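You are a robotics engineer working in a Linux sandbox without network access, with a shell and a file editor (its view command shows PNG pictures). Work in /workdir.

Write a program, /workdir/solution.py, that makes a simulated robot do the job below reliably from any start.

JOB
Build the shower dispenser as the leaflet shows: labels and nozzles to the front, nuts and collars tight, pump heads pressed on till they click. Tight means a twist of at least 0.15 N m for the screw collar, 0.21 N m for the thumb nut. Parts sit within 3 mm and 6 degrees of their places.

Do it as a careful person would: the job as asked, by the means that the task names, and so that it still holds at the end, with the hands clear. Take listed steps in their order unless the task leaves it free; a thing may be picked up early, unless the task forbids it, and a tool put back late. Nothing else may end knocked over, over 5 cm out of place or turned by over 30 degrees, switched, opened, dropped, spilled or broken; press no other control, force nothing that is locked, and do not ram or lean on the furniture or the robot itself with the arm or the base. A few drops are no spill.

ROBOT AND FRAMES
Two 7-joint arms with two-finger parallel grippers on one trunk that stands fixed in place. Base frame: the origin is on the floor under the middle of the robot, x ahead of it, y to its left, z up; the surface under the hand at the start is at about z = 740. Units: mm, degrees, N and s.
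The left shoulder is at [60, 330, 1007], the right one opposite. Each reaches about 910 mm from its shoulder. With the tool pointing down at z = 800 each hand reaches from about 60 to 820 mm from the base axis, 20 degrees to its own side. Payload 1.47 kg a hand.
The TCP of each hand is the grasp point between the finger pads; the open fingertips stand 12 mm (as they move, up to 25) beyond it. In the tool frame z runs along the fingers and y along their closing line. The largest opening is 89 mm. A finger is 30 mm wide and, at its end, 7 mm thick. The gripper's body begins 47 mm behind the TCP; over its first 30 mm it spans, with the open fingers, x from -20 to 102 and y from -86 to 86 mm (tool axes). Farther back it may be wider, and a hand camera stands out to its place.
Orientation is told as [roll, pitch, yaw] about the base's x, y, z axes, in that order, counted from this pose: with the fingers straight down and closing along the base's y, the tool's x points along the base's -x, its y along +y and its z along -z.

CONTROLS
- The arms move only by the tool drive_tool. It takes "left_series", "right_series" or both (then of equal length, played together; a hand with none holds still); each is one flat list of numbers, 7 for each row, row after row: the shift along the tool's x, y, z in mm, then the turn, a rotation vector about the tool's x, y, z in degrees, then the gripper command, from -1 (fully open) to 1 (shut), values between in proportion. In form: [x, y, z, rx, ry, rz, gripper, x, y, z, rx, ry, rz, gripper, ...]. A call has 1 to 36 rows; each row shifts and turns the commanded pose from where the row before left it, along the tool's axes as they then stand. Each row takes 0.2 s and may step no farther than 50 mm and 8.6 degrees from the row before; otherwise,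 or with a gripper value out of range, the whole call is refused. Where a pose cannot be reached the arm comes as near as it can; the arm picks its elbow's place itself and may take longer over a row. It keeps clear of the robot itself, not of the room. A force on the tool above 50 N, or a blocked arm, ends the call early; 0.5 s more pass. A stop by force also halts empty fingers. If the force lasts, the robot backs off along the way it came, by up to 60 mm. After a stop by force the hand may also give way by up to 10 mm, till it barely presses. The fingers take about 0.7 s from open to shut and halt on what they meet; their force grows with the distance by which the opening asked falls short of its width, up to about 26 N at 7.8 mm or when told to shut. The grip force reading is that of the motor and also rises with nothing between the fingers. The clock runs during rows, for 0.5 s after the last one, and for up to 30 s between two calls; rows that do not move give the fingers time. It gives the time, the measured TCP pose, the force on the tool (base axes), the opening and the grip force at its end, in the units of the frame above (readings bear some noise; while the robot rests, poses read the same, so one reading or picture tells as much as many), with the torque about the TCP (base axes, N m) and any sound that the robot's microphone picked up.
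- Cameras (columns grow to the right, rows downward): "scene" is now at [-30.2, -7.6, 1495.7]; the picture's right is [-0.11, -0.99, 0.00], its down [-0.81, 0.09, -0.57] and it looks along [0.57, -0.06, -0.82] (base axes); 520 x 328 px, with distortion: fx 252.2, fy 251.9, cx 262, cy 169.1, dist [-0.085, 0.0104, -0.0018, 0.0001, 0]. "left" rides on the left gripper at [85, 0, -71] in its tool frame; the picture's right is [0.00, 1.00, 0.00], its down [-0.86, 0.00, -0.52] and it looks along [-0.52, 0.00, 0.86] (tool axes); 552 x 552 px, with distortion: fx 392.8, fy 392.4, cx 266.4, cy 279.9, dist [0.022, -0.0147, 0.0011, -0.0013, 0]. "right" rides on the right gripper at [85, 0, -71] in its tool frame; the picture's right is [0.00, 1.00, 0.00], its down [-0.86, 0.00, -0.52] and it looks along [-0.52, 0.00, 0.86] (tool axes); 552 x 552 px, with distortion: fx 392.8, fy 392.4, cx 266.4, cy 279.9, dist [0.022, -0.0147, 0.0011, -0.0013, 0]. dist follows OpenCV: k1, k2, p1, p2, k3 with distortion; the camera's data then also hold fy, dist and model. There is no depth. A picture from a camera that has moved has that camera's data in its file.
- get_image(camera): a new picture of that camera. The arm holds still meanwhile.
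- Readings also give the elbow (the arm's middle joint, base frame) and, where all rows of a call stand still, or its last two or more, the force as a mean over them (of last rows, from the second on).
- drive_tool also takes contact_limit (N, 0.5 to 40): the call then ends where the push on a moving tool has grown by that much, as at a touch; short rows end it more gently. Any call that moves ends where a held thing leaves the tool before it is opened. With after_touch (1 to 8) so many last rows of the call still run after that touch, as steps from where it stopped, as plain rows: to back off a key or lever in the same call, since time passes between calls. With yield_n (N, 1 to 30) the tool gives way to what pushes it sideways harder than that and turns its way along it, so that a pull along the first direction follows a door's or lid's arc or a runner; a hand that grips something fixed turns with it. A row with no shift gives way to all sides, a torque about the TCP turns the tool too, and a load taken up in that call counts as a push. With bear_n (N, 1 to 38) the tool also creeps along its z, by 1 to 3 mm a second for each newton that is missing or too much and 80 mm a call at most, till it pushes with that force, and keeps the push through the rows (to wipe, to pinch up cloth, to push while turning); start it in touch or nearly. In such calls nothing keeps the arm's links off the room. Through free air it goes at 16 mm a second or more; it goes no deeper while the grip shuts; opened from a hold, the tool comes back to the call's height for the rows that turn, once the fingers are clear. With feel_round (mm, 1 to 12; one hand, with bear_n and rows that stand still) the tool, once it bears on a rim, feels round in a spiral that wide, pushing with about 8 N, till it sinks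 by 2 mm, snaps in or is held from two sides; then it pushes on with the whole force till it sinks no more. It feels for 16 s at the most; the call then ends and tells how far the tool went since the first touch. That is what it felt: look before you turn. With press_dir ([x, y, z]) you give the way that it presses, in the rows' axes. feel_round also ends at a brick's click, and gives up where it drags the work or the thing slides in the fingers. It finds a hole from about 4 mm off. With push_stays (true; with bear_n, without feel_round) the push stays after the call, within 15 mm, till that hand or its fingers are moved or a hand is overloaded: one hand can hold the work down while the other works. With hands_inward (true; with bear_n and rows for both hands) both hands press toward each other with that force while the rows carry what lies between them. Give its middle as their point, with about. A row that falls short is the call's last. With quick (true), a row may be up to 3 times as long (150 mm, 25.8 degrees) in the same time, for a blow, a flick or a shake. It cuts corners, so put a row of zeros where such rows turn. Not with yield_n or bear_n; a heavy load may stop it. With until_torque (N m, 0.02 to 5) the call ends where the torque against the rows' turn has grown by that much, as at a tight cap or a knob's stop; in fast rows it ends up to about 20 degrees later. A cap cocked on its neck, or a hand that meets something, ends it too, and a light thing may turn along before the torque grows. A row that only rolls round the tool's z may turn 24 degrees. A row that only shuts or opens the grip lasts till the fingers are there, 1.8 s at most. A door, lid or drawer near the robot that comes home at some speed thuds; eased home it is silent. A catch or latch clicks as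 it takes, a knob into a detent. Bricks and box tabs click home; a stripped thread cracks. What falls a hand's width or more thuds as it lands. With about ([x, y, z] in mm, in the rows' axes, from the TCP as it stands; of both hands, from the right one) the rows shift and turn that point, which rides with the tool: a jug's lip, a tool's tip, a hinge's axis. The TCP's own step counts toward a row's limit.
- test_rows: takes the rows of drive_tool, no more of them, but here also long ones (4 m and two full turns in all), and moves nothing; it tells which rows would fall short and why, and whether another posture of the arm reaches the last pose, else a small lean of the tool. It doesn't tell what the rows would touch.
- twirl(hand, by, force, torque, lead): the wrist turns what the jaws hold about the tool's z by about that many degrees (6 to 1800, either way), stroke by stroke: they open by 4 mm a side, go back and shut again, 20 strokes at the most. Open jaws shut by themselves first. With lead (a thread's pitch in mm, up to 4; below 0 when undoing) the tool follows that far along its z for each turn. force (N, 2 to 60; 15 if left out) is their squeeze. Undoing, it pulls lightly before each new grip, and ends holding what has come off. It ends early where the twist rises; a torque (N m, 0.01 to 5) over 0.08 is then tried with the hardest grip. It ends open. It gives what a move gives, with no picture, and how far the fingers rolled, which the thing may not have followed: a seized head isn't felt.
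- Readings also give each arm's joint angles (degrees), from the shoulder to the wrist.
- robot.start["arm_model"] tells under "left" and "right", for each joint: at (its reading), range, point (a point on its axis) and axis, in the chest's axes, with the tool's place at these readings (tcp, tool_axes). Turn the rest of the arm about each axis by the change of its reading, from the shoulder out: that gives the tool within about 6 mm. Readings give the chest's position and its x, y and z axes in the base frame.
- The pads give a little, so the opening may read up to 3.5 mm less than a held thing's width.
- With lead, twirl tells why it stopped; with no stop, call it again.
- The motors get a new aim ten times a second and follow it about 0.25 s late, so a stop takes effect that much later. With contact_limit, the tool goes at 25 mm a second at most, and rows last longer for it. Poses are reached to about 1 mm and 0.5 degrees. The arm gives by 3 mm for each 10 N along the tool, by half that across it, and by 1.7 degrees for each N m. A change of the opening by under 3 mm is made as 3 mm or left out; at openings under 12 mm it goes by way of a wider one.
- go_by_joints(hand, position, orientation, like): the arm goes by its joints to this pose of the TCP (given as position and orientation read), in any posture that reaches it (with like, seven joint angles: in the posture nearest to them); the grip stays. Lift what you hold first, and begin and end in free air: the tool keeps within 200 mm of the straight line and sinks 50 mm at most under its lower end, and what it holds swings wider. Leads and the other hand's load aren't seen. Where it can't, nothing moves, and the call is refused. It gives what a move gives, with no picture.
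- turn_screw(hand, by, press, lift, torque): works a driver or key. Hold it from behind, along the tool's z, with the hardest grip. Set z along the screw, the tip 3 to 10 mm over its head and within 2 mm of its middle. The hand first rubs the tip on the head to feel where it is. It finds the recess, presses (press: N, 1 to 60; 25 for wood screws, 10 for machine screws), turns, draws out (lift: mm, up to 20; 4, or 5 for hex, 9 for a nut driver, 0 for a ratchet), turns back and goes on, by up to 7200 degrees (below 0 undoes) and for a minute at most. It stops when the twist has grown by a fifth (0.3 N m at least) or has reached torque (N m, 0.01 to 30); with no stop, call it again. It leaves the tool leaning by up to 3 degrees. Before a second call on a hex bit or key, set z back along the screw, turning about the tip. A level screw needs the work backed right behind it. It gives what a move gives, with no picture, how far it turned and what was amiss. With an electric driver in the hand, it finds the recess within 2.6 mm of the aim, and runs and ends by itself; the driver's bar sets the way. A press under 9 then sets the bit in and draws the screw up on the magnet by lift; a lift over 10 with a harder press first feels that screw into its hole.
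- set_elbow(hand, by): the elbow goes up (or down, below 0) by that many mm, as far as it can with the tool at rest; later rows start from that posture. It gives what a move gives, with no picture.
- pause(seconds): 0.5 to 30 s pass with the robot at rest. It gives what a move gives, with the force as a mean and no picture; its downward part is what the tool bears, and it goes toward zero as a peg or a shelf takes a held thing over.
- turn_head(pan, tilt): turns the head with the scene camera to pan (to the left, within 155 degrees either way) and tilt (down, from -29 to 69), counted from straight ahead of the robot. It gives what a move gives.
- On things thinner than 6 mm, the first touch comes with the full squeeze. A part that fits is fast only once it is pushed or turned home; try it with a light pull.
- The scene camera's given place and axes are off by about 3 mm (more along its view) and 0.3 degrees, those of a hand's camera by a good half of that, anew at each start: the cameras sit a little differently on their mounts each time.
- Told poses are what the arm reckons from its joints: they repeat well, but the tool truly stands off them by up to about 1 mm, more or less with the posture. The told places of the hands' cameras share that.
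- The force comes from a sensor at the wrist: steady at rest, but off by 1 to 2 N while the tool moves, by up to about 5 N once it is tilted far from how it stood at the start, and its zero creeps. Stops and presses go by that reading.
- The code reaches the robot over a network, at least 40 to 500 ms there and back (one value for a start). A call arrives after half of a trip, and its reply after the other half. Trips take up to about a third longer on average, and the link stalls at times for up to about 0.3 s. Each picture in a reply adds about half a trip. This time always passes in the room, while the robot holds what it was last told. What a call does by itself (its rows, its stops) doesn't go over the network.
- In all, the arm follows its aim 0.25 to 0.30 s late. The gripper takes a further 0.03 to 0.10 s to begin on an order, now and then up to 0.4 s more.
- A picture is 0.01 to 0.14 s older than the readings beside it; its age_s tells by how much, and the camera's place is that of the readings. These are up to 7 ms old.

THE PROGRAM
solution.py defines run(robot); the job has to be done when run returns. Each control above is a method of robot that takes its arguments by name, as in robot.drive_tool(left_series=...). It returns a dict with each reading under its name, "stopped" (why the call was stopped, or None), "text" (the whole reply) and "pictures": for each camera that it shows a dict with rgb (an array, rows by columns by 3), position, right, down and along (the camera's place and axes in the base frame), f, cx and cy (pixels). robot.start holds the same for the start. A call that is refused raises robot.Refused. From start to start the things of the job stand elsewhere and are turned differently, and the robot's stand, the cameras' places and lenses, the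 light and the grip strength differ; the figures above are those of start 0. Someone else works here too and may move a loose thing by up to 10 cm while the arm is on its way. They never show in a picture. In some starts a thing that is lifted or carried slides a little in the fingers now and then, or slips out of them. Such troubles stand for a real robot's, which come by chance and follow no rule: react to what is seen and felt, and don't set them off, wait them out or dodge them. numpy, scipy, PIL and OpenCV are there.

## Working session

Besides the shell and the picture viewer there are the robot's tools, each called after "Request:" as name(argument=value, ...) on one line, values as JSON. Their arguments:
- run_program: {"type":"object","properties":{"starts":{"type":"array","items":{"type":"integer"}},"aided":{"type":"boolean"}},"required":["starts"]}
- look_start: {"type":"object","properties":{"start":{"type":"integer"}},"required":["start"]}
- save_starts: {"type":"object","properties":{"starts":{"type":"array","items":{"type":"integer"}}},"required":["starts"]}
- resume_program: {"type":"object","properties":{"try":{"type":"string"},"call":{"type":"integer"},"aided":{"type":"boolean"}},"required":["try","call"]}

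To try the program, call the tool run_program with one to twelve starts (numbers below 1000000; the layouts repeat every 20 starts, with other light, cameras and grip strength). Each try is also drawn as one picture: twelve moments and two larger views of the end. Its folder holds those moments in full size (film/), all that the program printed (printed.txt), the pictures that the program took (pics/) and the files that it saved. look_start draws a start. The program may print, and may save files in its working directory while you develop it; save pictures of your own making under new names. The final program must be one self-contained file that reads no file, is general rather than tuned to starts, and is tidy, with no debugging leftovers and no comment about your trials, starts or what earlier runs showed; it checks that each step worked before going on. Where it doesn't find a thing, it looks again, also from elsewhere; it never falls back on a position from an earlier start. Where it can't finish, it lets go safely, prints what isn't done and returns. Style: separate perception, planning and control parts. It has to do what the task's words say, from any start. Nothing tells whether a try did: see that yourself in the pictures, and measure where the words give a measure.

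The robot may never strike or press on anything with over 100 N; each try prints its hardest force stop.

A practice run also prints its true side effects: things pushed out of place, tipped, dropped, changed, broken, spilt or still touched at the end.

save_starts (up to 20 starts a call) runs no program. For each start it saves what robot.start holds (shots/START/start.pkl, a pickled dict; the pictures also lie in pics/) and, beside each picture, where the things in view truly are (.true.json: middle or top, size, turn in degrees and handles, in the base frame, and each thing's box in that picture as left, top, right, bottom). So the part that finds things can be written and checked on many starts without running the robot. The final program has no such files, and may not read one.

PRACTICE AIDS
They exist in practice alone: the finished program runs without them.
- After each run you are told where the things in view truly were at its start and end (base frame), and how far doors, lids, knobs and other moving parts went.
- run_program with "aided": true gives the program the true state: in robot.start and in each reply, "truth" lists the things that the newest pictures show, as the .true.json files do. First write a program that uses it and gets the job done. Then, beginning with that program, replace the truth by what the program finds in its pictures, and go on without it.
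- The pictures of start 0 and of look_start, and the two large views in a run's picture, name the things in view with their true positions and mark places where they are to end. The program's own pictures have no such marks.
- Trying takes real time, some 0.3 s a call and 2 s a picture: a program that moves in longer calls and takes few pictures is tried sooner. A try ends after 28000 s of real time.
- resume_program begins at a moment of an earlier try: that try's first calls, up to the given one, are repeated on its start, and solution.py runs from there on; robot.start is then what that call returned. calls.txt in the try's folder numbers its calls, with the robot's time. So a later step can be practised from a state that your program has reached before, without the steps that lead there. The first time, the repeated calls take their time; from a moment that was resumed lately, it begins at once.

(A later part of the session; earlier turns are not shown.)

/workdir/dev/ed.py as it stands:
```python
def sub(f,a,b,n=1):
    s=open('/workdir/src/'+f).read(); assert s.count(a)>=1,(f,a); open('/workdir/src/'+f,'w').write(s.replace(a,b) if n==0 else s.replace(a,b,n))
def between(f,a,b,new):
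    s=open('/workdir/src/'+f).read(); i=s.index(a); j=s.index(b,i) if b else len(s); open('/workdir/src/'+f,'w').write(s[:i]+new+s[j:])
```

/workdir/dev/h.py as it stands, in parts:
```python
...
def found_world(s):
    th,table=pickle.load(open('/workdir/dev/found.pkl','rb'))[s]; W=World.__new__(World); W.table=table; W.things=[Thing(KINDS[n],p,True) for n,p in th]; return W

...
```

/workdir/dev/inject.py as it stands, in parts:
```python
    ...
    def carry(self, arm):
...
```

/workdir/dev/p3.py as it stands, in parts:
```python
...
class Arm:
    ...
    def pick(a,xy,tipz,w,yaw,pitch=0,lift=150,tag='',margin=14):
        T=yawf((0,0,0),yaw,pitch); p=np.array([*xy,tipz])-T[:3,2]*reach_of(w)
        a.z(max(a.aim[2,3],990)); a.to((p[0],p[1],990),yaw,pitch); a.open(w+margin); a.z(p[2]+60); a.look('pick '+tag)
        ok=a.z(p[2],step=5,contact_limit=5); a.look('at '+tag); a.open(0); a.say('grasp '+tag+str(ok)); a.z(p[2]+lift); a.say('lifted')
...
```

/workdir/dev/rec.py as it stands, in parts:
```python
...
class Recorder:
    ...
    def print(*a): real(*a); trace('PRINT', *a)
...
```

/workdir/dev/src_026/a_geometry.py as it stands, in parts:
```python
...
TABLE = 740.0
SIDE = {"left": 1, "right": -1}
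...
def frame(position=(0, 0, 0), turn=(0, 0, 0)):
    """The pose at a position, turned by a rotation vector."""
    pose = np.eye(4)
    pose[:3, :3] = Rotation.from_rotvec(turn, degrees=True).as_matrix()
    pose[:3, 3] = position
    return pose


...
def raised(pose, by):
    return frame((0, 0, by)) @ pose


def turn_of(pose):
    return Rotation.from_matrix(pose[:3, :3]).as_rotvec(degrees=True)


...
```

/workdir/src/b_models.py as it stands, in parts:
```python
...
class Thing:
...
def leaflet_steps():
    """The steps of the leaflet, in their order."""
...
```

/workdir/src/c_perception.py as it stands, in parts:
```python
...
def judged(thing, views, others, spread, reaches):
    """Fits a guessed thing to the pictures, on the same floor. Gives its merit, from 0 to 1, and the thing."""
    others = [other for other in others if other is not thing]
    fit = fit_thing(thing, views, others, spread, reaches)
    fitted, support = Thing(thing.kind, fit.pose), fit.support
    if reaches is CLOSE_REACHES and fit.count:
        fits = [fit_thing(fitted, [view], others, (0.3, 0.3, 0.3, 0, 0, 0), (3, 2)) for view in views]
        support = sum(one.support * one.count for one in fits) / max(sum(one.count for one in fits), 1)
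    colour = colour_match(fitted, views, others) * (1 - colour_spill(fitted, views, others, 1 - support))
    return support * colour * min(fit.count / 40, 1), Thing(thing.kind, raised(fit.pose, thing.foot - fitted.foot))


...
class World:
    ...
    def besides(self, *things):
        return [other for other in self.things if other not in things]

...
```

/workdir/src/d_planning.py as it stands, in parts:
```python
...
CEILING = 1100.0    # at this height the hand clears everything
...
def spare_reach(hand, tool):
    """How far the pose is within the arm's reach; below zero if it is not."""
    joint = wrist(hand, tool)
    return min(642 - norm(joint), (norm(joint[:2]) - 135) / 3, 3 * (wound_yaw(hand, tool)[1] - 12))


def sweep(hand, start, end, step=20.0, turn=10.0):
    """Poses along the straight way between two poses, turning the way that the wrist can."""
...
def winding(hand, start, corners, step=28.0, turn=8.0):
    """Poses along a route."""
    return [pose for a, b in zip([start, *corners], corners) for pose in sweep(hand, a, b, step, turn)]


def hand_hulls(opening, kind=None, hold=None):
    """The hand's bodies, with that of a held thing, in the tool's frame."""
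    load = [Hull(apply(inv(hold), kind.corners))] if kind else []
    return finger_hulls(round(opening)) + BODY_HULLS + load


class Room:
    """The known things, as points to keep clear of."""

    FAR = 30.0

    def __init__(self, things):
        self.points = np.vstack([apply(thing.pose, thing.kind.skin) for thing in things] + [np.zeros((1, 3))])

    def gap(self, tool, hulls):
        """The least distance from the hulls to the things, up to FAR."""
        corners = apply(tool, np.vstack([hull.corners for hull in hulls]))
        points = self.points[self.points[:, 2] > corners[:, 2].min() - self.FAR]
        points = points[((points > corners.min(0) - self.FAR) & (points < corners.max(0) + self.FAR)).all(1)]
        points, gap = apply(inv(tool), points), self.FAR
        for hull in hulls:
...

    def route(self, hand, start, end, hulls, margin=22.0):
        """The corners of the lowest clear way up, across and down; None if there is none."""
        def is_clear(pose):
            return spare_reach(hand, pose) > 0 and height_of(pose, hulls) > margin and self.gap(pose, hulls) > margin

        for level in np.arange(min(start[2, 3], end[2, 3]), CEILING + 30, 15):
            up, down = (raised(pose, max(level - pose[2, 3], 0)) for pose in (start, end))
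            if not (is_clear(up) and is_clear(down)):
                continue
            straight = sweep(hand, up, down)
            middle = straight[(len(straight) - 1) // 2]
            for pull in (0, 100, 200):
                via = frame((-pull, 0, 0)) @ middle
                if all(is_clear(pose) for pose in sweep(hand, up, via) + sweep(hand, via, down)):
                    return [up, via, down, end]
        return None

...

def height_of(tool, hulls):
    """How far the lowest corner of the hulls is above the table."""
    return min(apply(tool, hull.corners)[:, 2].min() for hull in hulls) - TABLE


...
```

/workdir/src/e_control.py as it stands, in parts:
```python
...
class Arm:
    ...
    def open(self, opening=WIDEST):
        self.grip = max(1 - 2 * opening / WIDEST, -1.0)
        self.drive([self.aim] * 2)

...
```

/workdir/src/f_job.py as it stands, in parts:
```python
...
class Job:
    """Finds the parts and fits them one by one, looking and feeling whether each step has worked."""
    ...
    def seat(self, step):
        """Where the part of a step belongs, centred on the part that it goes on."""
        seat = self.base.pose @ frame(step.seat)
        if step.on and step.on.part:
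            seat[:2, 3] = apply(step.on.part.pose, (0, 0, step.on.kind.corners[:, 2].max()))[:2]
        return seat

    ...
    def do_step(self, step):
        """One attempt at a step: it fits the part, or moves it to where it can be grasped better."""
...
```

```bash
cd /workdir; cat src/f_job.py
```

```text
# ======================================================================================
# The job
# ======================================================================================

FIRST_SCAN = ((300, 350, 20), (470, 350, 15), (640, 350, 15), (640, 110, 0), (470, 110, 0), (300, 110, 0))
SECOND_SCAN = ((230, 480, 90), (420, 560, 130), (600, 420, 180), (620, 140, 180), (450, 140, 180), (450, 360, 180),
               (250, 250, 90), (220, 60, 0))
SEEN = 0.4          # this share of a thing's edges has to show in a close picture
ATTEMPTS = 8        # for each step, counting those that only move its part to a better place
NUDGES = (0, -2.5, 2.5, 0, -4.5, 4.5)   # from try to try at a seat, along the pads, where the camera tells least


class Job:
    """Finds the parts and fits them one by one, looking and feeling whether each step has worked."""

    def __init__(self, robot):
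        self.robot, self.steps = robot, leaflet_steps()
        self.arms = {hand: Arm(robot, hand) for hand in SIDE}
        self.world, self.views = None, []
        self.in_doubt = True        # whether things may have moved since the table was looked over
        self.room_made = False
        self.plan, self.hold = None, None   # what a hand is about, and the tool's pose in the held thing's frame
        self.tried = collections.Counter()

    # ---------------------------------------------------------------- what is where

    @property
    def base(self):
        return self.world.of(BASE)[0]

    def built(self):
        return self.world.of(BASE) + [step.part for step in self.steps if step.part]

    def loose(self, kind):
        return [thing for thing in self.world.of(kind) if thing not in self.built()]

    def seat(self, step):
        """Where the part of a step belongs, centred on the part that it goes on."""
        seat = self.base.pose @ frame(step.seat)
        if step.on and step.on.part:
            seat[:2, 3] = apply(step.on.part.pose, (0, 0, step.on.kind.corners[:, 2].max()))[:2]
        return seat

    def missing(self):
        return [kind for kind, count in STOCK.items() for _ in range(count - len(self.world.of(kind)))]

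    def survey(self, step):
        """Looks over the whole table, and from other sides too if something is missing."""
        laid_out = not (self.world and self.world.of(BASE))
        self.views.clear()
        for scan in (FIRST_SCAN, SECOND_SCAN):
            self.views += [view for arm in self.arms.values() for view in arm.scan(scan)]
            self.world = self.world or World(self.views)
            if laid_out:
                scene = View(self.robot.get_image(camera="scene")["pictures"]["scene"])
                scene.classify(table_colour([scene]))
                self.world.take_stock(self.views, scene)
            else:
                self.follow_changes(step)
            trace("survey", len(self.world.things), [kind.name for kind in self.missing()])  #DEV
            if not self.missing():
                break
        if not self.world.of(BASE):
            raise Trouble("the base is not to be seen")
        self.in_doubt = self.room_made = False

    def follow_changes(self, step):
        """Forgets the things that are no longer where they were, and looks for them."""
        built = self.built()
        if not self.world.still_shows(self.base, self.views):
            self.world.find_again(built, self.views)
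        for thing in self.world.besides(*built):
            if thing.kind not in (LEAFLET, BAR_REST) and not self.world.still_shows(thing, self.views):
                self.world.forget(thing)
        for kind in self.missing():
            self.seek(kind, step)

    def special_places(self, kind, step):
        """Guesses at a thing that is in its holder, or on its seat."""
        heights = np.unique([0, step.loose, step.entry]) if kind is step.kind else []
        return self.world.in_holder(kind) + [Thing(kind, raised(self.seat(step), height)) for height in heights]

    def seek(self, kind, step):
        """Looks for a thing that has fallen or been moved, and examines the likeliest places."""
        guesses = self.special_places(kind, step) + self.world.lying_anyhow(kind, self.views)
        examined = []
        dump("seek", self.world, kind=kind.name, special=self.special_places(kind, step), far=self.views)  #DEV
        for merit, guess in ranked(guesses, self.views, self.world.things, World.LEVEL):
            is_new = all(norm(guess.centre - place) > 30 for place in examined)
            if merit > World.ENOUGH / 4 and len(examined) < 4 and is_new and self.world.has_room_for(guess):
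                trace("seek", kind.name, merit * 100, guess.centre, guess.lean)  #DEV
                if self.examine(guess, step):
                    return
                examined.append(guess.centre)

    def examine(self, guess, step):
        """Looks from several sides at where a thing may be. Adds it to the world if it is there."""
        views = [view for bearing in (180, 60, -60) for view in self.look_from(guess, bearing, 170)]
        nearby = [other for other in self.special_places(guess.kind, step) if norm(other.centre - guess.centre) < 40]
        return bool(views) and self.world.identify(guess, nearby, views, self.views)

    def look_from(self, thing, bearing, height):
        """Has a parked hand take a picture of a thing, with the camera toward the bearing."""
        for hand, route in itertools.islice(viewpoints(self.world.things, thing, bearing, height), 6):
            arm = self.arms[hand]
            if arm.can_follow(route):
                arm.travel(route)
                view = arm.look()
                self.withdraw(arm, thing)
                return [view]
        return []

    def read_label(self, thing):
        """Finds where a thing has its label, looking at further sides if need be."""
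        views = list(self.views)
        for turn in range(4):
            sides = find_label(thing, views, self.world.things)
            if not sides:
                return
            toward = sum(sides[:2]) if turn == 0 else sides[turn % len(sides)]
            views += self.look_from(thing, heading(toward), 200)
        self.world.forget(thing)
        raise Trouble(f"the label of the {thing.kind.name} is not to be seen")

    def sight(self, thing, views, spread):
        """Finds a thing anew in close pictures; the last of them has to show it."""
        others = self.world.besides(thing)
        fit = fit_closely(thing, views, others, spread)
        last = fit_thing(Thing(thing.kind, fit.pose), views[-1:], others, (0.5, 0.5, 0.5, 0, 0, 0), (2,))
        trace(f"sight {fit.support:.2f} {last.support:.2f} {last.count}", change(thing.pose, fit.pose))  #DEV
        if last.support < SEEN:
            self.world.forget(thing)
            raise Trouble(f"the {thing.kind.name} is no longer where it was")
        thing.pose = kept_level(thing.pose, fit, views[-1])

    def find_seat(self, step, views):
        """Measures the dispenser, and the part that the step's part goes on, in close pictures."""
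        built = self.built()
        before = self.base.pose  #DEV
        fit = fit_together(built, views, self.world.besides(*built), (1.5, 1.5, 1.5, 0, 0, 0.3))
        trace(f"built {fit.support:.2f} {fit.count}", change(before, fit.pose))  #DEV
        if fit.support < SEEN * 0.8 and fit.count > 100:
            raise Trouble("the dispenser is no longer where it was")
        if step.on:
            fit = fit_thing(step.on.part, views, self.world.things, (1, 1, 1, 0, 0, 0), (6, 4, 3, 2, 2))
            trace(f"on {fit.support:.2f} {fit.count}", change(step.on.part.pose, fit.pose)[:3], change(step.on.part.pose, kept_level(step.on.part.pose, fit, views[-1]))[:2])  #DEV
            step.on.part.pose = kept_level(step.on.part.pose, fit, views[-1])

    # ---------------------------------------------------------------- taking and carrying

    def workable(self, candidates):
        """The first of the plans that has not failed before, and that the arm can follow from where it is."""
        for plan in itertools.islice(candidates, 25):
            route = [*plan.approach, plan.pick.tool, *plan.carry, plan.place.tool]
            if self.tried[plan.pick.hand, plan.pick.grasp] < 2 and self.arms[plan.pick.hand].can_follow(route):
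                return plan
            trace("short", plan.pick.hand)  #DEV
        return None

    def take(self, plan):
        """Grasps a thing, looking at it from above and from close by."""
        arm, thing, grasp = self.arms[plan.pick.hand], plan.thing, plan.pick.grasp
        self.plan, thing.pose = plan, plan.pick.pose
        turning = 0 if thing.kind.period == ROUND and abs(thing.pose[2, 2]) > 0.99 else 4
        arm.travel(plan.approach)
        arm.open(plan.pick.opening)
        views = []
        for spread in (3, 2):
            views.append(arm.look())
            self.sight(thing, views, (spread, spread, 2, 0, 0, turning))
            arm.settle(raised(thing.pose @ grasp.hold, HOVER - 15))
        if arm.feel(thing.pose @ grasp.hold, step=3) and arm.tool[2, 3] > (thing.pose @ grasp.hold)[2, 3] + 3.5:
            self.world.forget(thing)
            raise Trouble(f"something is in the way of the fingers at the {thing.kind.name}")
        self.sight(thing, views + [arm.look()], (1, 1, 2, 0, 0, turning))
        arm.settle(thing.pose @ grasp.hold, 1.0)
        arm.shut()
        self.world.forget(thing)
        trace("width", arm.opening, change(thing.pose @ grasp.hold, arm.tool, arm.tool))  #DEV
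        if not -4 < arm.opening - grasp.width < 2.5:
            raise Trouble(f"the fingers missed the {thing.kind.name}")
        view = arm.look()
        self.hold = inv(fit_gripped(thing, grasp, view, arm.tool, self.world.things, turning / 2)) @ arm.tool
        return arm

    def lift_out(self, arm, height):
        if arm.feel(raised(arm.aim, height), 12, 3):
            self.hold = None
            raise Trouble(f"the {self.plan.thing.kind.name} does not come free")

    def carry(self, arm):
        """Lifts the held thing, gently at first, and takes it to above its place."""
        plan = self.plan
        hulls = hand_hulls(plan.pick.grasp.width, plan.thing.kind, plan.pick.grasp.hold)
        routes = Room(self.world.things).low_routes(arm.hand, arm.aim, plan.carry[-1], hulls)
        route = next(filter(arm.can_follow, routes), plan.carry)
        trace("route", np.array([pose[:3, 3] for pose in route]).round().astype(int).tolist())  #DEV
        self.lift_out(arm, min(route[0][2, 3] - arm.aim[2, 3], 18))
        arm.travel([raised(arm.aim, route[0][2, 3] - arm.aim[2, 3]), *route])

    def check_hold(self, arm):
        """Looks where the held thing is in the fingers. Gives the view of what lies beyond it."""
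        thing, view = self.plan.thing, arm.look()
        thing.pose = arm.tool @ inv(self.hold)
        fit = fit_held(thing, view, arm.tool, self.world.things)
        if arm.opening < 3 or fit.support < SEEN / 2:
            raise Trouble(f"the {thing.kind.name} is not in the fingers as it was")
        thing.pose, self.hold = fit.pose, inv(fit.pose) @ arm.tool
        return view.without(thing.pose, thing.kind.solids)

    def let_go(self, arm, opening=None):
        """Counts the held thing among the resting ones again, and opens the fingers."""
        thing = self.plan.thing
        thing.pose, self.hold = arm.tool @ inv(self.hold), None
        self.world.things.append(thing)
        if opening:
            arm.open(opening)
        return thing

    def withdraw(self, arm, *guesses):
        """Parks an empty hand."""
        if not arm.is_parked:
            room = Room([*self.world.things, *guesses])
            route = room.route(arm.hand, arm.aim, parked(arm.hand), hand_hulls(arm.opening))
            arm.park(winding(arm.hand, arm.aim, route or [raised(arm.aim, 100), parked(arm.hand)]))

    def put_down(self, arm, stance):
        """Lowers the held thing from above a pose till it touches, and lets it go."""
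        goal = stance.pose @ self.hold
        arm.settle(raised(goal, 20))
        arm.feel(raised(goal, -2.5), 4, 2)
        thing = self.let_go(arm, stance.opening)
        thing.pose[2, 3] = stance.pose[2, 3]
        arm.back_off(HOVER)
        self.withdraw(arm)
        return thing

    def relay(self, plan, step):
        """Takes a thing to an open place on the table."""
        trace("RELAY", plan.thing.kind.name, plan.pick.hand, plan.cost, plan.thing.centre, plan.thing.lean, plan.place.pose[:3, 3], Thing(None, plan.place.pose).lean)  #DEV
        arm = self.take(plan)
        self.carry(arm)
        self.check_hold(arm)
        thing = self.put_down(arm, plan.place)
        if thing.lean > 2 or thing.pose[2, 3] > TABLE + 0.5:
            self.world.forget(thing)
            self.examine(thing, step)

    # ---------------------------------------------------------------- fitting a part

    def lower_in(self, arm, step, goal, nudge):
        """Lowers the held part onto its seat, feeling round where it is caught. Tells whether it went in."""
        def height():
            return arm.tool[2, 3] - goal[2, 3]

        def is_home(slack=step.slack):
            trace(f"touch h={height():.1f}", (arm.tool - goal)[:2, 3], arm.force, arm.heard)  #DEV
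            return "snap" in arm.heard if step.clicks else height() < step.loose + slack

        arm.heard = ""
        arm.settle(frame(nudge * np.cross(goal[:3, 1], UP)) @ raised(goal, height()), 0.5)
        for _ in range(3):
            for limit in (7, 18) if step.clicks else (3.5, 8):
                arm.feel(raised(arm.aim, goal[2, 3] - 2 - 0.6 * limit - arm.aim[2, 3]), limit)
                if is_home():
                    return True
            before = height()
            if step.clicks and before < 2.5:
                return True
            is_in_hole = arm.feel_round(20 if step.clicks else 9)
            if is_home() or (is_in_hole and before - height() < 1 and is_home(2 * step.slack)):
                return True
            if not is_in_hole or before - height() < 2:
                break
        return False

    def put_in(self, arm, step, alike, is_on_seat):
        """Brings the held part onto its seat, with a new look before each try. Gives the tool's goal."""
        views = []
        for turn, nudge in enumerate(NUDGES):
            for above in (5,) if turn else () if is_on_seat else (25, 5):
                aim = raised(self.seat(step) @ alike @ self.hold, step.entry + above)
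                if aim[2, 3] > arm.tool[2, 3] + 3:
                    self.lift_out(arm, aim[2, 3] - arm.tool[2, 3])
                arm.settle(aim, 1.5)
                views = views[-1:] + [self.check_hold(arm)]
                self.find_seat(step, views)
            goal = self.seat(step) @ alike @ self.hold
            if self.lower_in(arm, step, goal, nudge):
                return goal
        raise Trouble(f"the {step.name} does not go in")

    def tighten(self, arm, step, height):
        """Screws a nut or collar down till the twist has risen to its torque."""
        turns_left = (height + 4) / step.lead * 360
        while turns_left > 0:
            stopped, rolled = arm.twirl(float(np.clip(turns_left, 60, 1800)), step.lead, step.torque)
            trace("twirl", stopped, rolled, arm.tool[2, 3], arm.heard)  #DEV
            if stopped and "torque asked for" in stopped:
                return
            turns_left -= max(rolled, 200)
        raise Trouble(f"the {step.name} does not get tight")

    def fit_part(self, plan, step):
        """Takes a part to its place and makes it fast."""
        trace("PLAN", step.name, plan.pick.hand, plan.cost, plan.thing.centre, plan.thing.lean, "tilt", np.degrees(np.arcsin(plan.place.tool[2, 0])))  #DEV
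        alike = inv(raised(self.seat(step), step.loose)) @ plan.place.pose
        distance, angle = gap_between(plan.pick.pose, plan.place.pose)
        is_on_seat = distance < step.loose + 3 and angle < 10
        arm = self.take(plan)
        if not is_on_seat:
            self.carry(arm)
        goal = self.put_in(arm, step, alike, is_on_seat)
        height = max(arm.tool[2, 3] - goal[2, 3], 0)
        from_above = self.seat(step) @ alike @ step.kind.grasps[0].hold
        is_from_above = gap_between(arm.tool, raised(from_above, height))[0] < 2
        part = self.let_go(arm, None if step.torque and is_from_above else plan.place.opening)
        if step.torque and not is_from_above:
            arm.back_off(25)
            arm.settle(raised(from_above, height + 25))
            arm.feel(raised(from_above, height), step=3)
        if step.torque:
            self.tighten(arm, step, height)
        arm.back_off(HOVER - 15)
        self.confirm(arm, step, part, alike)
        self.withdraw(arm)

    def confirm(self, arm, step, part, alike):
        """Looks whether a part sits in its place."""
        view, built = arm.look(), self.built()
        part.pose = self.seat(step) @ alike
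        fit_together(built, [view], self.world.besides(*built), (1.5, 1.5, 1.5, 0, 0, 0.3))
        part.pose = self.seat(step) @ alike
        fit = fit_closely(part, [view], self.world.things, (1, 1, 3, 0, 0, 0 if step.kind.period == ROUND else 3))
        trace(f"confirm {fit.support:.2f} {fit.count}", change(part.pose, fit.pose))  #DEV
        distance, angle = gap_between(part.pose, fit.pose)
        if fit.support < SEEN or distance > 4 or angle > 5:
            self.world.forget(part)
            raise Trouble(f"the {step.name} does not sit in its place")
        part.pose, step.part = kept_level(part.pose, fit, view), part

    # ---------------------------------------------------------------- the whole

    def make_room(self, step):
        """Moves into the open a small part that could not be grasped beside the finished dispenser."""
        for kind in (COLLAR, HEAD):
            its_step = next(other for other in self.steps if other.kind is kind)
            earlier, seat = self.steps[:self.steps.index(its_step)], self.seat(its_step)
            for thing in self.loose(kind):
                later = [other for other in self.world.things if other.kind not in [one.kind for one in earlier]]
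                later += [Thing(one.kind, self.seat(one)) for one in earlier]
                if not is_handy(later, thing, seat, its_step):
                    plan = self.workable(plans_to_relay(self.world, later, thing, seat, its_step))
                    if plan:
                        self.relay(plan, step)
        self.room_made = True

    def do_step(self, step):
        """One attempt at a step: it fits the part, or moves it to where it can be grasped better."""
        if self.in_doubt or not self.loose(step.kind):
            self.survey(step)
        if step.kind in BOTTLES.values() and not self.room_made:
            self.make_room(step)
        things, seat = self.loose(step.kind), self.seat(step)
        if not things:
            raise Trouble(f"no {step.kind.name} is to be found")
        for thing in things:
            if thing.kind.label and not thing.front_known:
                self.read_label(thing)
        on_seat = [thing for thing in things if norm((thing.centre - apply(seat, thing.kind.centre))[:2]) < 30]
        firsts = [next(plans_to_seat(self.world.things, thing, seat, step), None) for thing in on_seat or things]
        for first in sorted(filter(None, firsts), key=lambda plan: plan.cost):
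            plan = self.workable(plans_to_seat(self.world.things, first.thing, seat, step))
            if plan:
                return self.fit_part(plan, step)
        for thing in sorted(on_seat or things, key=lambda thing: thing.lean):
            plan = self.workable(plans_to_relay(self.world, self.world.things, thing, seat, step))
            if plan:
                return self.relay(plan, step)
        self.tried.clear()
        self.world.things = self.world.besides(*things)
        raise Trouble(f"there is no way to take the {step.kind.name} to its place")

    def put_back(self, arm):
        """Returns the held thing to where it was taken from."""
        plan = self.plan
        hulls = hand_hulls(arm.opening, plan.thing.kind, self.hold)
        route = Room(self.world.things).route(arm.hand, arm.aim, raised(plan.pick.tool, plan.lift), hulls)
        if route is None:
            raise Trouble(f"there is no way back with the {plan.thing.kind.name}")
        self.lift_out(arm, route[0][2, 3] - arm.aim[2, 3])
        arm.travel(route)
        arm.feel(raised(plan.pick.tool, 20), step=3)
        self.put_down(arm, plan.pick)

    def recover(self, arm):
        """After trouble: puts back what a hand holds, and parks it."""
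        for last_resort in (False, True, True):
            try:
                if arm.is_parked:
                    break
                arm.stop()
                if self.hold is not None and arm.opening > 3 and not last_resort:
                    self.put_back(arm)
                else:
                    arm.open(min(arm.opening + 8, WIDEST))
                    self.withdraw(arm)
            except (Trouble, self.robot.Refused) as trouble:
                print(f"Trouble: {trouble}.")

    def attempt(self, step):
        self.plan = self.hold = None
        try:
            self.do_step(step)
        except (Trouble, self.robot.Refused) as trouble:
            print(f"Trouble: {trouble}.")
            for arm in self.arms.values():
                self.recover(arm)
            if self.plan:
                self.tried[self.plan.pick.hand, self.plan.pick.grasp] += 1
            self.in_doubt = True

    def build(self):
        for arm in self.arms.values():
            arm.park([raised(arm.aim, CEILING - arm.aim[2, 3]), parked(arm.hand)])
        for step in self.steps:
            self.tried.clear()
            for _ in range(ATTEMPTS):
                if not step.part:
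                    self.attempt(step)
            if not step.part:
                return


def run(robot):
    job = Job(robot)
    job.build()
    undone = [step.name for step in job.steps if not step.part]
    print("Not done: " + ", ".join(undone) + "." if undone else "The dispenser is built.")
```

```bash
cd /workdir; sed -n 278,326p src/c_perception.py; cat dev/inject.py; cat dev/rec.py; cat dev/build.sh; cat dev/cov.py
```

```text
    turned = fit_closely(thing, [view], others, (5, 0.3, 5, 0.5, 6, 1), tool, 5)
    trace(f"held {slid.support:.2f} {turned.support:.2f} {slid.count}", change(thing.pose, slid.pose), change(thing.pose, weighed(thing.pose, slid, view, (0.3, 0.3, 3)))[:3], change(thing.pose, turned.pose, tool)[3:])  #DEV
    if turned.support > slid.support + 0.12 and gap_between(turned.pose, thing.pose)[1] > 2.5:
        return turned
    return replace(slid, pose=weighed(thing.pose, slid, view, (0.3, 0.3, 3)))


def camera_mount(pictures):
    """Where a hand's camera really sits on its tool, from the open fingers in its pictures."""
    rows = finger_edges()
    fit = fit_pose(np.eye(4), [View(picture, CAMERA_MOUNT) for picture in pictures], lambda pose, view: rows,
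                   np.array((2, 2, 2, 0.15, 0.15, 0.15)) / np.sqrt(len(pictures)), (20, 20, 10, 5, 3, 2))
    return inv(fit.pose) @ CAMERA_MOUNT


def colour_match(thing, views, others):
    """How well the pictures show the thing's tones where its surface should be, from 0 to 1."""
    total = weight = 0.0
    for solid in thing.kind.solids:
        normals = solid.normals @ thing.pose[:3, :3].T
        points = apply(thing.pose, solid.skin)
        stride = len(points) // 1500 + 1
        points, normals = points[::stride], normals[::stride]
        inner = points + unit(apply(thing.pose, (solid.low + solid.high) / 2) - points)
        for view in views if solid.tone == thing.kind.tone else []:
            ways = unit(view.eye - points)
            facing = (ways * normals).sum(1)
            mirrors_table = (solid.tone == "chrome") & (2 * facing * normals[:, 2] < ways[:, 2])
            seen = (facing > 0.3) & ~mirrors_table & view.shows(points, others)
            share = facing[seen] * stride / norm(view.eye - thing.centre) ** 2
            total += share @ view.sample(view.tones[solid.tone], view.project(inner[seen])) / 255
            weight += share.sum()
    return total / weight if weight else 0.0


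def colour_spill(thing, views, others, doubt):
    """How much of the thing's tone shows just outside its outline; the doubt counts for grey on grey."""
    values, greys = [np.zeros(1)], [other for other in others if {other.kind.tone, thing.kind.tone} <= set(GREYS)]
    for view in views:
        rows = moved_edges(thing.pose, visible_edges(thing, view, others))
        out = unit(np.cross(rows[:, 3:6], rows[:, :3] - view.eye))
        beside = rows[:, :3] + 4 * out * np.sign((out * rows[:, 6:9]).sum(1))[:, None]
        beyond = beside + 400 * unit(beside - view.eye)
        clear = view.shows(beyond, [thing])
        tone = view.sample(view.tones[thing.kind.tone], view.project(beside[clear])) / 255
        values.append(np.where(view.shows(beyond[clear], greys), tone, np.minimum(tone, doubt)))
    return np.concatenate(values).mean()



ATTEMPTS = 5
_carry = Job.carry
def _run(robot):
    job = Job(robot)
    rng = np.random.default_rng(int(abs(robot.start["left_position"][0] * 10 + robot.start["right_position"][1] * 100)) + SEED)
    due = [False]
    def carry(self, arm):
        if not due[0]:
            return _carry(self, arm)
        due[0] = False
        plan = self.plan
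        hulls = hand_hulls(plan.pick.grasp.width, plan.thing.kind, plan.pick.grasp.hold)
        route = next(filter(arm.can_follow, Room(self.world.things).low_routes(arm.hand, arm.aim, plan.carry[-1], hulls)), plan.carry)
        self.lift_out(arm, min(route[0][2, 3] - arm.aim[2, 3], 18))
        poses = winding(arm.hand, arm.aim, [raised(arm.aim, route[0][2, 3] - arm.aim[2, 3]), *route])
        n = int(rng.uniform(0.1, 1) * len(poses)) + 1
        arm.drive(poses[:n])
        trace("INJECT", plan.thing.kind.name, n, len(poses), (arm.aim @ inv(self.hold))[:3, 3], height_of(arm.aim, hulls))
        arm.grip = max(1 - 2 * (arm.opening + 9) / WIDEST, -1.0)
        arm.drive(poses[n:n + 2] or [arm.aim])
        arm.back_off(30) if not poses[n:n + 2] else None
        self.hold = None
        raise Trouble("injected")
    Job.carry = carry
    for arm in job.arms.values():
        arm.park([raised(arm.aim, CEILING - arm.aim[2, 3]), parked(arm.hand)])
    for i, step in enumerate(job.steps):
        job.tried.clear()
        if step.on and not step.on.part or step.kind is NUT and not job.steps[3].part:
            continue
        due[0] = i in WHICH
        lost = 0
        for _ in range(ATTEMPTS + 1):
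            if not step.part and lost < 2:
                job.attempt(step)
                lost += job.plan is None
        trace("STEP", step.name, bool(step.part))
        if not step.part and i < 3:
            break
    print("undone", [step.name for step in job.steps if not step.part])


# ---- development recorder (never part of the final file)
import pickle as _pickle, time as _time
DEBUG = []
_trace = []; _count = [0]
def trace(*a):
    f = lambda v: np.array2string(np.round(v, 1) + 0.0, separator=',', suppress_small=True).replace(' ', '') if isinstance(v, np.ndarray) else '%.1f' % v if isinstance(v, float) else str(v)
    if _trace: _trace[0].write(f'{_count[0]} ' + ' '.join(map(f, a)) + '\n'); _trace[0].flush()
    elif VERBOSE: __builtins__.print(*map(f, a)) if hasattr(__builtins__, 'print') else __builtins__['print'](*map(f, a))
VERBOSE = False
def dump(what, world, **items):
    def plain(v):
        if isinstance(v, Thing): return (v.kind.name, v.pose)
        if isinstance(v, View): return v.call
        return [plain(x) for x in v] if isinstance(v, list) else v
    if _trace:
        with open('dumps.pkl', 'ab') as f: _pickle.dump(dict(what=what, call=_count[0], things=plain(world.things), table=world.table, **{k: plain(v) for k, v in items.items()}), f)
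def change(a, b, axes=None):
    R = np.eye(3) if axes is None else axes[:3, :3]
    return np.r_[(b - a)[:3, 3] @ R, turn_of(b @ inv(a)) @ R]
class Recorder:
    def __init__(s, robot):
        s.robot = robot; s.Refused = robot.Refused; s.start = robot.start; s.file = open('log.pkl', 'wb')
        _trace.append(open('trace.txt', 'w'))
        s.put('start', {}, robot.start)
    def put(s, name, kw, r):
        if isinstance(r, dict):
            r = dict(r)
            if r.get('pictures'): r['pictures'] = {k: dict(p, rgb=np.asarray(p['rgb'])) for k, p in r['pictures'].items()}
            if r.get('heard') and 'snap' not in str(r['heard']): trace('HEARD', r['heard'])
        _pickle.dump((name, kw, r), s.file); s.file.flush()
    def __getattr__(s, name):
        def call(**kw):
            _count[0] += 1
            try: r = getattr(s.robot, name)(**kw)
            except s.Refused as e:
                s.put(name, kw, 'REFUSED ' + str(e)); trace('REFUSED', name, e); raise
            for p in (r.get('pictures') or {}).values(): p['call'] = _count[0]
            s.put(name, kw, r); return r
        return call
_run = run
def run(robot):
    global print
    real = print
    def print(*a): real(*a); trace('PRINT', *a)
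    _run(Recorder(robot))
#!/bin/bash
# dev/build.sh [final]
cd /workdir
if [ "$1" = final ]; then cat src/[a-z]_*.py | grep -v '#DEV$' > solution.py; else cat src/[a-z]_*.py dev/rec.py $1 > solution.py; fi
python3 -c "import ast;ast.parse(open('solution.py').read())"; wc -l solution.py
"""per kind and rest: grasps feasible in the open, and the rests they can land in"""
exec(open('/workdir/dev/h.py').read())
room=Room([])
for name in sys.argv[1].split(','):
  k=KINDS[name]; print(name,len(k.grasps))
  for ri,r in enumerate(k.rests):
    C=collections.defaultdict(list)
    for g in k.grasps:
        picks=[best_stance(room,'right',g,equivalents(k,frame((400,-200,TABLE),(0,0,y))@r.pose),HOVER) for y in range(0,360,90)]
        picks=[p for p in picks if p]
        if not picks: continue
        tilt=round(np.degrees(np.arccos(np.clip(-picks[0].tool[2,2],-1,1))))*int(np.sign(picks[0].tool[2,0]+1e-6))
        C['any'].append((g.width,tilt))
        if g.firm: C['firm'].append((g.width,tilt))
        for j,r2 in enumerate(k.rests):
            s=r2.slack and best_stance(room,'right',g,landings(k,r2,[frame((400,-200,TABLE),(0,0,y)) for y in range(0,360,90)],g),25)
            if s: C[j].append((g.width,tilt))
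    print('  rest',ri,' | '.join(f"{j}:{len(v)} "+' '.join(f"{w}{sorted({t for ww,t in v if ww==w})}".replace(' ','') for w in sorted({x[0] for x in v})) for j,v in C.items()))
```

```bash
cd /workdir; cat dev/h.py; cat dev/t3.py; ls runs | tail -20; cp -r src dev/src_028
```

```text
import sys,glob,pickle,time,os; sys.path.insert(0,'/workdir/dev')
from lg import load,pics,tile,bgr
exec(''.join(open(f).read() for f in sorted(glob.glob('/workdir/src/[a-z]_*.py'))+['/workdir/dev/rec.py']))
np.set_printoptions(suppress=True,precision=2,linewidth=170)
def tool_of(r,h): return tool_frame(r[h+'_position'],*r[h+'_orientation'])
def hand_view(pic,tool,mount,w):
    v=View(pic,tool@mount).without(tool,finger_hulls(round(w))); v.tool=tool; v.w=w; return v
_S=None
def survey(s):
    global _S
    _S=_S or pickle.load(open('/workdir/dev/set.pkl','rb')); d=_S[s]
    M={h:camera_mount([p['pic'] for p in d['pics'] if p['hand']==h][:6]) for h in SIDE}
    V=[View(p['pic']) if p['hand']=='scene' else hand_view(p['pic'],tool_of(p['r'],p['hand']),M[p['hand']],p['r'][p['hand']+'_gripper_width']) for p in d['pics']]
    for v,p in zip(V,d['pics']): v.camera=p['hand']
    for c in ('scene','left','right'):
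        W=[v for v in V if v.camera==c]; tab=table_colour(W)
        for v in W: v.classify(tab)
    return V,truth_things(d['truth'])
def truth_things(tr):
    out=[]; C={'shampoo':'orange','conditioner':'green','body':'blue'}
    for t in tr:
        n=t['name']; c=C.get(n.split()[0]); x,y,z=t['centre']; yaw=t['yaw']+90
        k=BOTTLES[c] if 'bottle' in n else TAGS[c] if n.endswith(' tag') else {'locking bar':BAR,'thumb nut':NUT,'screw collar':COLLAR,'pump head':HEAD,'pump insert':INSERT}.get(n)
        if k is None: continue
        T=frame((x,y,t['foot_top_z'][0]),(0,0,yaw))
        if k is HEAD: T=T@frame((10.5,0,0))
        if k is BAR: T[2,3]=t['centre'][2]-2.2
        th=Thing(k,T); th.t=t; out.append(th)
    return out
def oldviews(run):
    return [hand_view(l['pic'],l['tool'],l['mount'],l['w']) for l in pickle.load(open(sorted(glob.glob(f'/workdir/runs/{run}*'))[0]+'/views.pkl','rb'))]
def draw(view,things,others=(),scale=3,box=None,gain=1.4,mask=False,centre=None,flip=True):
    im=(255*(view.smooth[...,::-1]/64/255.)**(1/gain)).astype(np.uint8)
    if mask: im=np.where(view.open[...,None]>0,im,(im//2+np.array([90,0,0],np.uint8)))
    im=cv2.resize(im,None,fx=scale,fy=scale,interpolation=cv2.INTER_CUBIC)
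    for t in things:
        E=visible_edges(t,view,[o for o in list(others)+list(things) if o is not t])
        for p in (view.project(apply(t.pose,E[:,:3]))+0.5)*scale-0.5: cv2.circle(im,(int(p[0]*16),int(p[1]*16)),14,(0,0,255),-1,cv2.LINE_AA,4)
    if box:
        c=(view.project(things[0].centre if centre is None else centre)+.5)*scale; im=cv2.getRectSubPix(im,(box,box),(float(c[0]),float(c[1])))
    return im[::-1,::-1].copy() if flip else im
def show(ims,cols,n=None,labels=None): cv2.imwrite('/workdir/v/a.png',tile(ims,cols,n or ims[0].shape[1],labels))
def pz(T): return np.r_[T[:3,3],turn_of(T)]
def calib(make,p0,cases,steps,spread,rounds=4,reach=3,sig=0.6,verbose=True):
    """cases: list of [pose, views, others]"""
    p=np.array(p0,float); steps=np.array(steps,float)
    def cost(k):
        tot=0;n=0
        for pose,views,others in cases:
            for v in views:
                E=visible_edges(Thing(k,pose),v,others)
                if not len(E): continue
                E=moved_edges(pose,E); px,ac,st=find_edges(v,E,reach); m=((v.project(E[:,:3])-px)*ac).sum(1)
                tot+=(np.minimum(st/5,1)*(np.exp(-.5*(m/sig)**2)+.3*np.exp(-.5*(m/(4*sig))**2))).sum(); n+=len(m)
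        return tot/n
    for r in range(rounds):
        k=make(*p)
        for c in cases: c[0]=fit_thing(Thing(k,c[0]),c[1],c[2],spread,(max(reach,3),2,2)).pose
        best=cost(k)
        for i in np.flatnonzero(steps):
            for sgn in (1,-1):
                moved=False
                for _ in range(8):
                    q=p.copy(); q[i]+=sgn*steps[i]; c=cost(make(*q))
                    if c<=best: break
                    p,best,moved=q,c,True
                if moved: break
        if verbose: print(r,round(best,3),p)
        if r%2: steps/=2
    return p

PAL={'table':(140,180,200),'pale':(255,255,255),'dark':(0,0,0),'wood':(30,70,130),'brass':(0,230,230),'orange':(0,120,255),'green':(0,200,0),'blue':(255,60,0)}
def toneimg(t): return np.clip(sum(t[k][...,None]/255.*np.array(c) for k,c in PAL.items()),0,255).astype(np.uint8)

def runviews(run,classify=True):
    L=load(run); M={h:camera_mount([p['pic'] for p in pics(L) if p['hand']==h][:6]) for h in SIDE}; V=[]
    for p in pics(L):
        v=View(p['pic']) if p['hand']=='scene' else hand_view(p['pic'],tool_of(p['r'],p['hand']),M[p['hand']],p['r'][p['hand']+'_gripper_width'])
        v.camera=p['hand']; v.call=p['i']; v.truth=p['truth']; V.append(v)
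    if classify:
        for c in {v.camera for v in V}:
            W=[v for v in V if v.camera==c]; tab=table_colour(W[:6])
            for v in W: v.classify(tab)
    return V

KINDS={k.name:k for k in [BASE,LEAFLET,BAR,NUT,INSERT,COLLAR,HEAD,STAND,RACK,BAR_REST,*BOTTLES.values(),*TAGS.values()]}
def found_world(s):
    th,table=pickle.load(open('/workdir/dev/found.pkl','rb'))[s]; W=World.__new__(World); W.table=table; W.things=[Thing(KINDS[n],p,True) for n,p in th]; return W

def topview(things,centre,half=150,n=470,tools=()):
    im=np.full((n,n,3),225,np.uint8); k=n/2/half
    def P(p): return np.int32(np.c_[n/2-(p[:,1]-centre[1])*k,n/2-(p[:,0]-centre[0])*k])
    S=sorted([(apply(t.pose,s.corners),s.tone) for t in things for s in t.kind.solids],key=lambda a:a[0][:,2].max())
    for c,tone in S:
        h=cv2.convexHull(P(c)); cv2.fillConvexPoly(im,h,PAL.get(tone,(150,150,150)) if tone!='dark' else (70,70,70)); cv2.polylines(im,[h],True,(0,0,0),1)
    for T,hulls in tools:
        for h in hulls: cv2.polylines(im,[cv2.convexHull(P(apply(T,h.corners)))],True,(0,0,255),1)
    return im

def state_world():
    th,table=pickle.load(open('/workdir/dev/state.pkl','rb')); W=World.__new__(World); W.table=table; W.things=[Thing(KINDS[n],p,True) for n,p in th]; return W

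def callviews(run,calls,classify=True):
    """views of the given get_image calls only (low memory)"""
    f=open(rundir(run)+'/log.pkl','rb'); first={'left':[],'right':[]}; want={}; i=-1; last=None
    while i<max(calls):
        try: n,kw,r=pickle.load(f)
        except EOFError: break
        i+=1
        if n=='get_image' and kw['camera'] in first:
            h=kw['camera']; item=(r['pictures'][h],tool_of(last,h),last[h+'_gripper_width'])
            if len(first[h])<6: first[h].append(item)
            if i in calls: want[i]=(h,item)
        elif isinstance(r,dict) and 'left_position' in r: last=r
    M={h:camera_mount([p[0] for p in first[h]]) for h in SIDE if first[h]}
    C={h:table_colour([hand_view(p[0],p[1],M[h],p[2]) for p in first[h]]) for h in M}
    out={}
    for i,(h,p) in want.items():
        v=hand_view(p[0],p[1],M[h],p[2]); v.camera=h; v.call=i; v.mount=M[h]
        if classify: v.classify(C[h])
        out[i]=v
    return out
def crop(v,centre,box=300,scale=3): return draw(v,[],scale=scale,box=box,centre=np.array(centre,float))

def rundir(run):
    return '/workdir/runs/'+run if os.path.isdir('/workdir/runs/'+run) else sorted(glob.glob(f'/workdir/runs/{run}*'))[0]
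def dumps(run):
    f=open(rundir(run)+'/dumps.pkl','rb'); out=[]
    while True:
        try: out.append(pickle.load(f))
        except EOFError: return out
def thing_of(t): return Thing(KINDS[t[0]],t[1],True)
def case(run,call,what):
    d=[d for d in dumps(run) if d['call']==call and d['what']==what][-1]
    W=World.__new__(World); W.table=d['table']; W.things=[thing_of(t) for t in d['things']]
    V=callviews(run,d['far']+d.get('views',[])); d=dict(d,W=W,far=[V[i] for i in d['far']],views=[V[i] for i in d.get('views',[])],special=[thing_of(t) for t in d['special']])
    if 'rough' in d: d['rough']=thing_of(d['rough'])
    else: d['kind']=KINDS[d['kind']]
    return d
def tonecrop(v,p,box=260,scale=2):
    c=(v.project(np.array(p,float))+.5)*scale; im=cv2.resize(toneimg(v.tones),None,fx=scale,fy=scale); return cv2.getRectSubPix(im,(box,box),(float(c[0]),float(c[1])))[::-1,::-1]
def nearest_views(V,p,n):
    V=sorted([v for v in V if v.shows(np.array([p],float))[0]],key=lambda v:norm(v.eye-p))[:n]
    return V+[V[-1]]*(n-len(V))
exec(open('/workdir/dev/h.py').read())
print({k.name:len(k.grasps) for k in KINDS.values()})
class FakeArm:
    def can_follow(s,r): return True
def one(s):
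    cv2.setNumThreads(1)
    W=found_world(s); out=f'{s:2d} '; t0=time.time()
    job=Job.__new__(Job); job.steps=leaflet_steps(); job.world=W; job.tried=collections.Counter(); job.arms={h:FakeArm() for h in SIDE}
    job.in_doubt=job.room_made=False; log=[]
    def relay(plan,step):
        log.append(f'[R {plan.thing.kind.name[-6:]} {plan.cost:.0f}]'); plan.thing.pose=plan.place.pose
    def fit_part(plan,step):
        tilt=np.degrees(np.arcsin(plan.pick.tool[2,0]))
        log.append(f'{plan.pick.hand[0]}{plan.cost:.0f}'+(f'/{tilt:.0f}' if abs(tilt)>1 else ''))
        plan.thing.pose=job.seat(step); step.part=plan.thing
    job.relay,job.fit_part=relay,fit_part
    job.survey=lambda step: log.append('SURVEY')
    for st in job.steps:
        for _ in range(4):
            if st.part: break
            try: job.do_step(st)
            except Trouble as e: log.append(f'!!{e}'); break
        if not st.part: break
    return out+' '.join(log)+f' {time.time()-t0:.0f}s'
from multiprocessing import Pool
for r in Pool(2).imap(one,eval(sys.argv[1]) if len(sys.argv)>1 else range(20)): print(r,flush=True)
022_start25
022_start26
022_start27
022_start28
022_start29
022_start30
022_start31
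023_start4
024_start27
025_start27
026_start14
026_start17
026_start2
026_start20
026_start28
026_start29
027_start1
027_start6
028_start1
028_start6
```

```bash
cd /workdir; cat > /tmp/e1.py <<'EOF'
exec(open('/workdir/dev/ed.py').read())
between('d_planning.py','''    def route(self, hand, start, end, hulls, margin=22.0):''','''def height_of(tool, hulls):''','''    def is_clear(self, hand, tool, hulls):
        """Whether the hand can travel through a pose."""
        return spare_reach(hand, tool) > 0 and height_of(tool, hulls) > self.MARGIN < self.gap(tool, hulls)

    def route(self, hand, start, end, hulls):
        """The corners of the lowest clear way up, across and down; None if there is none."""
        for level in np.arange(min(start[2, 3], end[2, 3]), CEILING + 30, 15):
            up, down = (raised(pose, max(level - pose[2, 3], 0)) for pose in (start, end))
            if not (self.is_clear(hand, up, hulls) and self.is_clear(hand, down, hulls)):
                continue
            straight = sweep(hand, up, down)
            middle = straight[(len(straight) - 1) // 2]
            for pull in (0, 100, 200):
                via = frame((-pull, 0, 0)) @ middle
                if all(self.is_clear(hand, pose, hulls) for pose in sweep(hand, up, via) + sweep(hand, via, down)):
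                    return [up, via, down, end]
        return None

    def climb(self, hand, start, via, end, hulls):
        """The corners of the way over a pose that rises only where it has to; None if there is none."""
        first = [start, *sweep(hand, start, via)]
        track, levels = first + sweep(hand, via, end), [start[2, 3] + self.MARGIN + 2]
        for pose in track:
            clear = (level for level in np.arange(levels[-1], CEILING + 30, 10)
                     if self.is_clear(hand, at_level(pose, level), hulls))
            levels.append(next(clear, None))
            if levels[-1] is None:
                return None
        levels = levels[2:] + [max(levels[-1], end[2, 3])]
        bends = np.flatnonzero(np.abs(np.diff(levels, 2)) > 1) + 1
        return [at_level(track[i], levels[i]) for i in sorted({0, len(first) - 1, *bends, len(track) - 1})] + [end]

    def low_routes(self, hand, start, end, hulls):
        """Routes that keep low and rise late, the lowest first: a thing that slips should not fall far."""
        def exposure(corners):
            return sum(max(height_of(pose, hulls) - 30, 10) for pose in winding(hand, start, corners, 10))

        straight, routes = sweep(hand, start, end), []
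        for share, pull in itertools.product((0.25, 0.5, 0.75, 1), (0, 60, 120, 180, -90)):
            via = frame((-pull, 0, 0)) @ straight[int(share * (len(straight) - 1))]
            routes.append(self.climb(hand, start, via, end, hulls))
        return sorted(filter(None, routes), key=exposure)


''')
sub('d_planning.py','''    FAR = 30.0

    def __init__(self, things):''','''    FAR = 30.0
    MARGIN = 22.0   # a travelling hand keeps this far from everything

    def __init__(self, things):''')
sub('a_geometry.py','''def turn_of(pose):''','''def at_level(pose, level):
    return raised(pose, level - pose[2, 3])


def turn_of(pose):''')
sub('c_perception.py','''    """Fits a guessed thing to the pictures, on the same floor. Gives its merit, from 0 to 1, and the thing."""''','''    """Fits a guessed thing to the pictures. Gives its merit, from 0 to 1, and the thing."""''')
sub('c_perception.py','''    return support * colour * min(fit.count / 40, 1), Thing(thing.kind, raised(fit.pose, thing.foot - fitted.foot))''','''    foot = thing.foot if abs(fitted.foot - thing.foot) < 4 else max(fitted.foot, TABLE)
    return support * colour * min(fit.count / 40, 1), Thing(thing.kind, raised(fit.pose, foot - fitted.foot))''')
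EOF
cat dev/ed.py; python3 /tmp/e1.py
cat > dev/t5.py <<'EOF'
"""carry routes: length of the way that is high"""
exec(open('/workdir/dev/h.py').read())
class FakeArm:
    def can_follow(s,r): return True
def one(s):
    cv2.setNumThreads(1)
    W=found_world(s); out=f'{s:2d} '; t0=time.time()
    job=Job.__new__(Job); job.steps=leaflet_steps(); job.world=W; job.tried=collections.Counter(); job.arms={h:FakeArm() for h in SIDE}
    job.in_doubt=job.room_made=False; log=[]; T=[0]
    def relay(plan,step): plan.thing.pose=plan.place.pose
    def fit_part(plan,step):
        hulls=hand_hulls(plan.pick.grasp.width,plan.thing.kind,plan.pick.grasp.hold); t=time.time()
        R=Room(W.besides(plan.thing)).low_routes(plan.pick.hand,plan.pick.tool,plan.carry[-1],hulls); T[0]=max(T[0],time.time()-t)
        r=R[0] if R else plan.carry
        P=[plan.pick.tool]+winding(plan.pick.hand,plan.pick.tool,r,5); d=norm(np.diff([p[:3,3] for p in P],axis=0),axis=1); h=np.array([height_of(p,hulls) for p in P[1:]])
        log.append(f"{step.kind.name.split()[-1][0]}{d[h>75].sum()/10:.0f}/{d.sum()/10:.0f}"+('' if R else '!')+(f'({len(r)})' if len(r)>12 else ''))
        plan.thing.pose=job.seat(step); step.part=plan.thing
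    job.relay,job.fit_part=relay,fit_part
    for st in job.steps:
        for _ in range(4):
            if st.part: break
            try: job.do_step(st)
            except Trouble as e: log.append(f'!!{e}'); break
        if not st.part: break
    return out+' '.join(log)+f' {T[0]:.1f}s'
from multiprocessing import Pool
for r in Pool(2).imap(one,eval(sys.argv[1]) if len(sys.argv)>1 else range(20)): print(r,flush=True)
EOF
OMP_NUM_THREADS=1 python3 dev/t5.py "range(8)"
```

```text
def sub(f,a,b,n=1):
    s=open('/workdir/src/'+f).read(); assert s.count(a)>=1,(f,a); open('/workdir/src/'+f,'w').write(s.replace(a,b) if n==0 else s.replace(a,b,n))
def between(f,a,b,new):
    s=open('/workdir/src/'+f).read(); i=s.index(a); j=s.index(b,i) if b else len(s); open('/workdir/src/'+f,'w').write(s[:i]+new+s[j:])
 0 b4/56 b14/78 b53/65 b17/30 n15/43 n15/47 i60/66 i51/57 i43/48 c19/45 c19/46 c18/46 h29/61(16) h19/42 h25/47 t25/57 t25/78 t25/79 1.6s
 1 b4/35 b39/49 b14/73 b20/43 n14/43 n15/57 i57/63 i51/57 i43/49 c18/40 c18/41 c19/50 h19/60 h22/58 h23/31 t26/58 t26/75 t25/85 1.5s
 2 b4/50 b4/57 b4/67 b17/32 n14/31 n15/26 i61/67 i47/53 i43/49 c19/51 c19/59(13) c19/46 h23/64(13) h20/53 h22/30 t26/57 t26/73 t25/76 1.4s
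 3 b4/38 b10/80 b16/44 b17/34 n13/25 n14/25 i53/59 i54/59 i43/49 c19/57 c19/54 c18/38 h21/46 h22/57 h19/56 t25/58 t26/72 t25/78 1.3s
 4 b4/64 b27/71 b14/63 b17/31 n15/52 n14/34 i57/63 i52/58 i48/54 c18/41 c19/65 c19/52 h19/61 h22/58(13) h19/44 t26/58 t25/75 t25/76 1.4s
 5 b16/56 b22/32 b22/73 b19/39 n15/27 n14/29 i58/64 i51/57 i41/47 c19/58 c19/49 c19/50 h19/53 h20/58 h22/61 t25/70 t26/91 t26/89 1.4s
 6 b20/60 b14/62 b33/44 b17/30 n15/50 n38/45 i57/63 i50/56 i40/46 c19/64 c19/53 c18/39 h21/46 h21/51 h48/55 t25/59 t25/75 t25/80 1.5s
 7 b53/65 b14/60 b24/67 b17/34 n15/42 n14/35 i53/59 i46/52 i43/49 c19/48 c19/51 c19/58 h19/62 h19/36 h20/38 t26/60 t25/74 t25/78 1.3s
```

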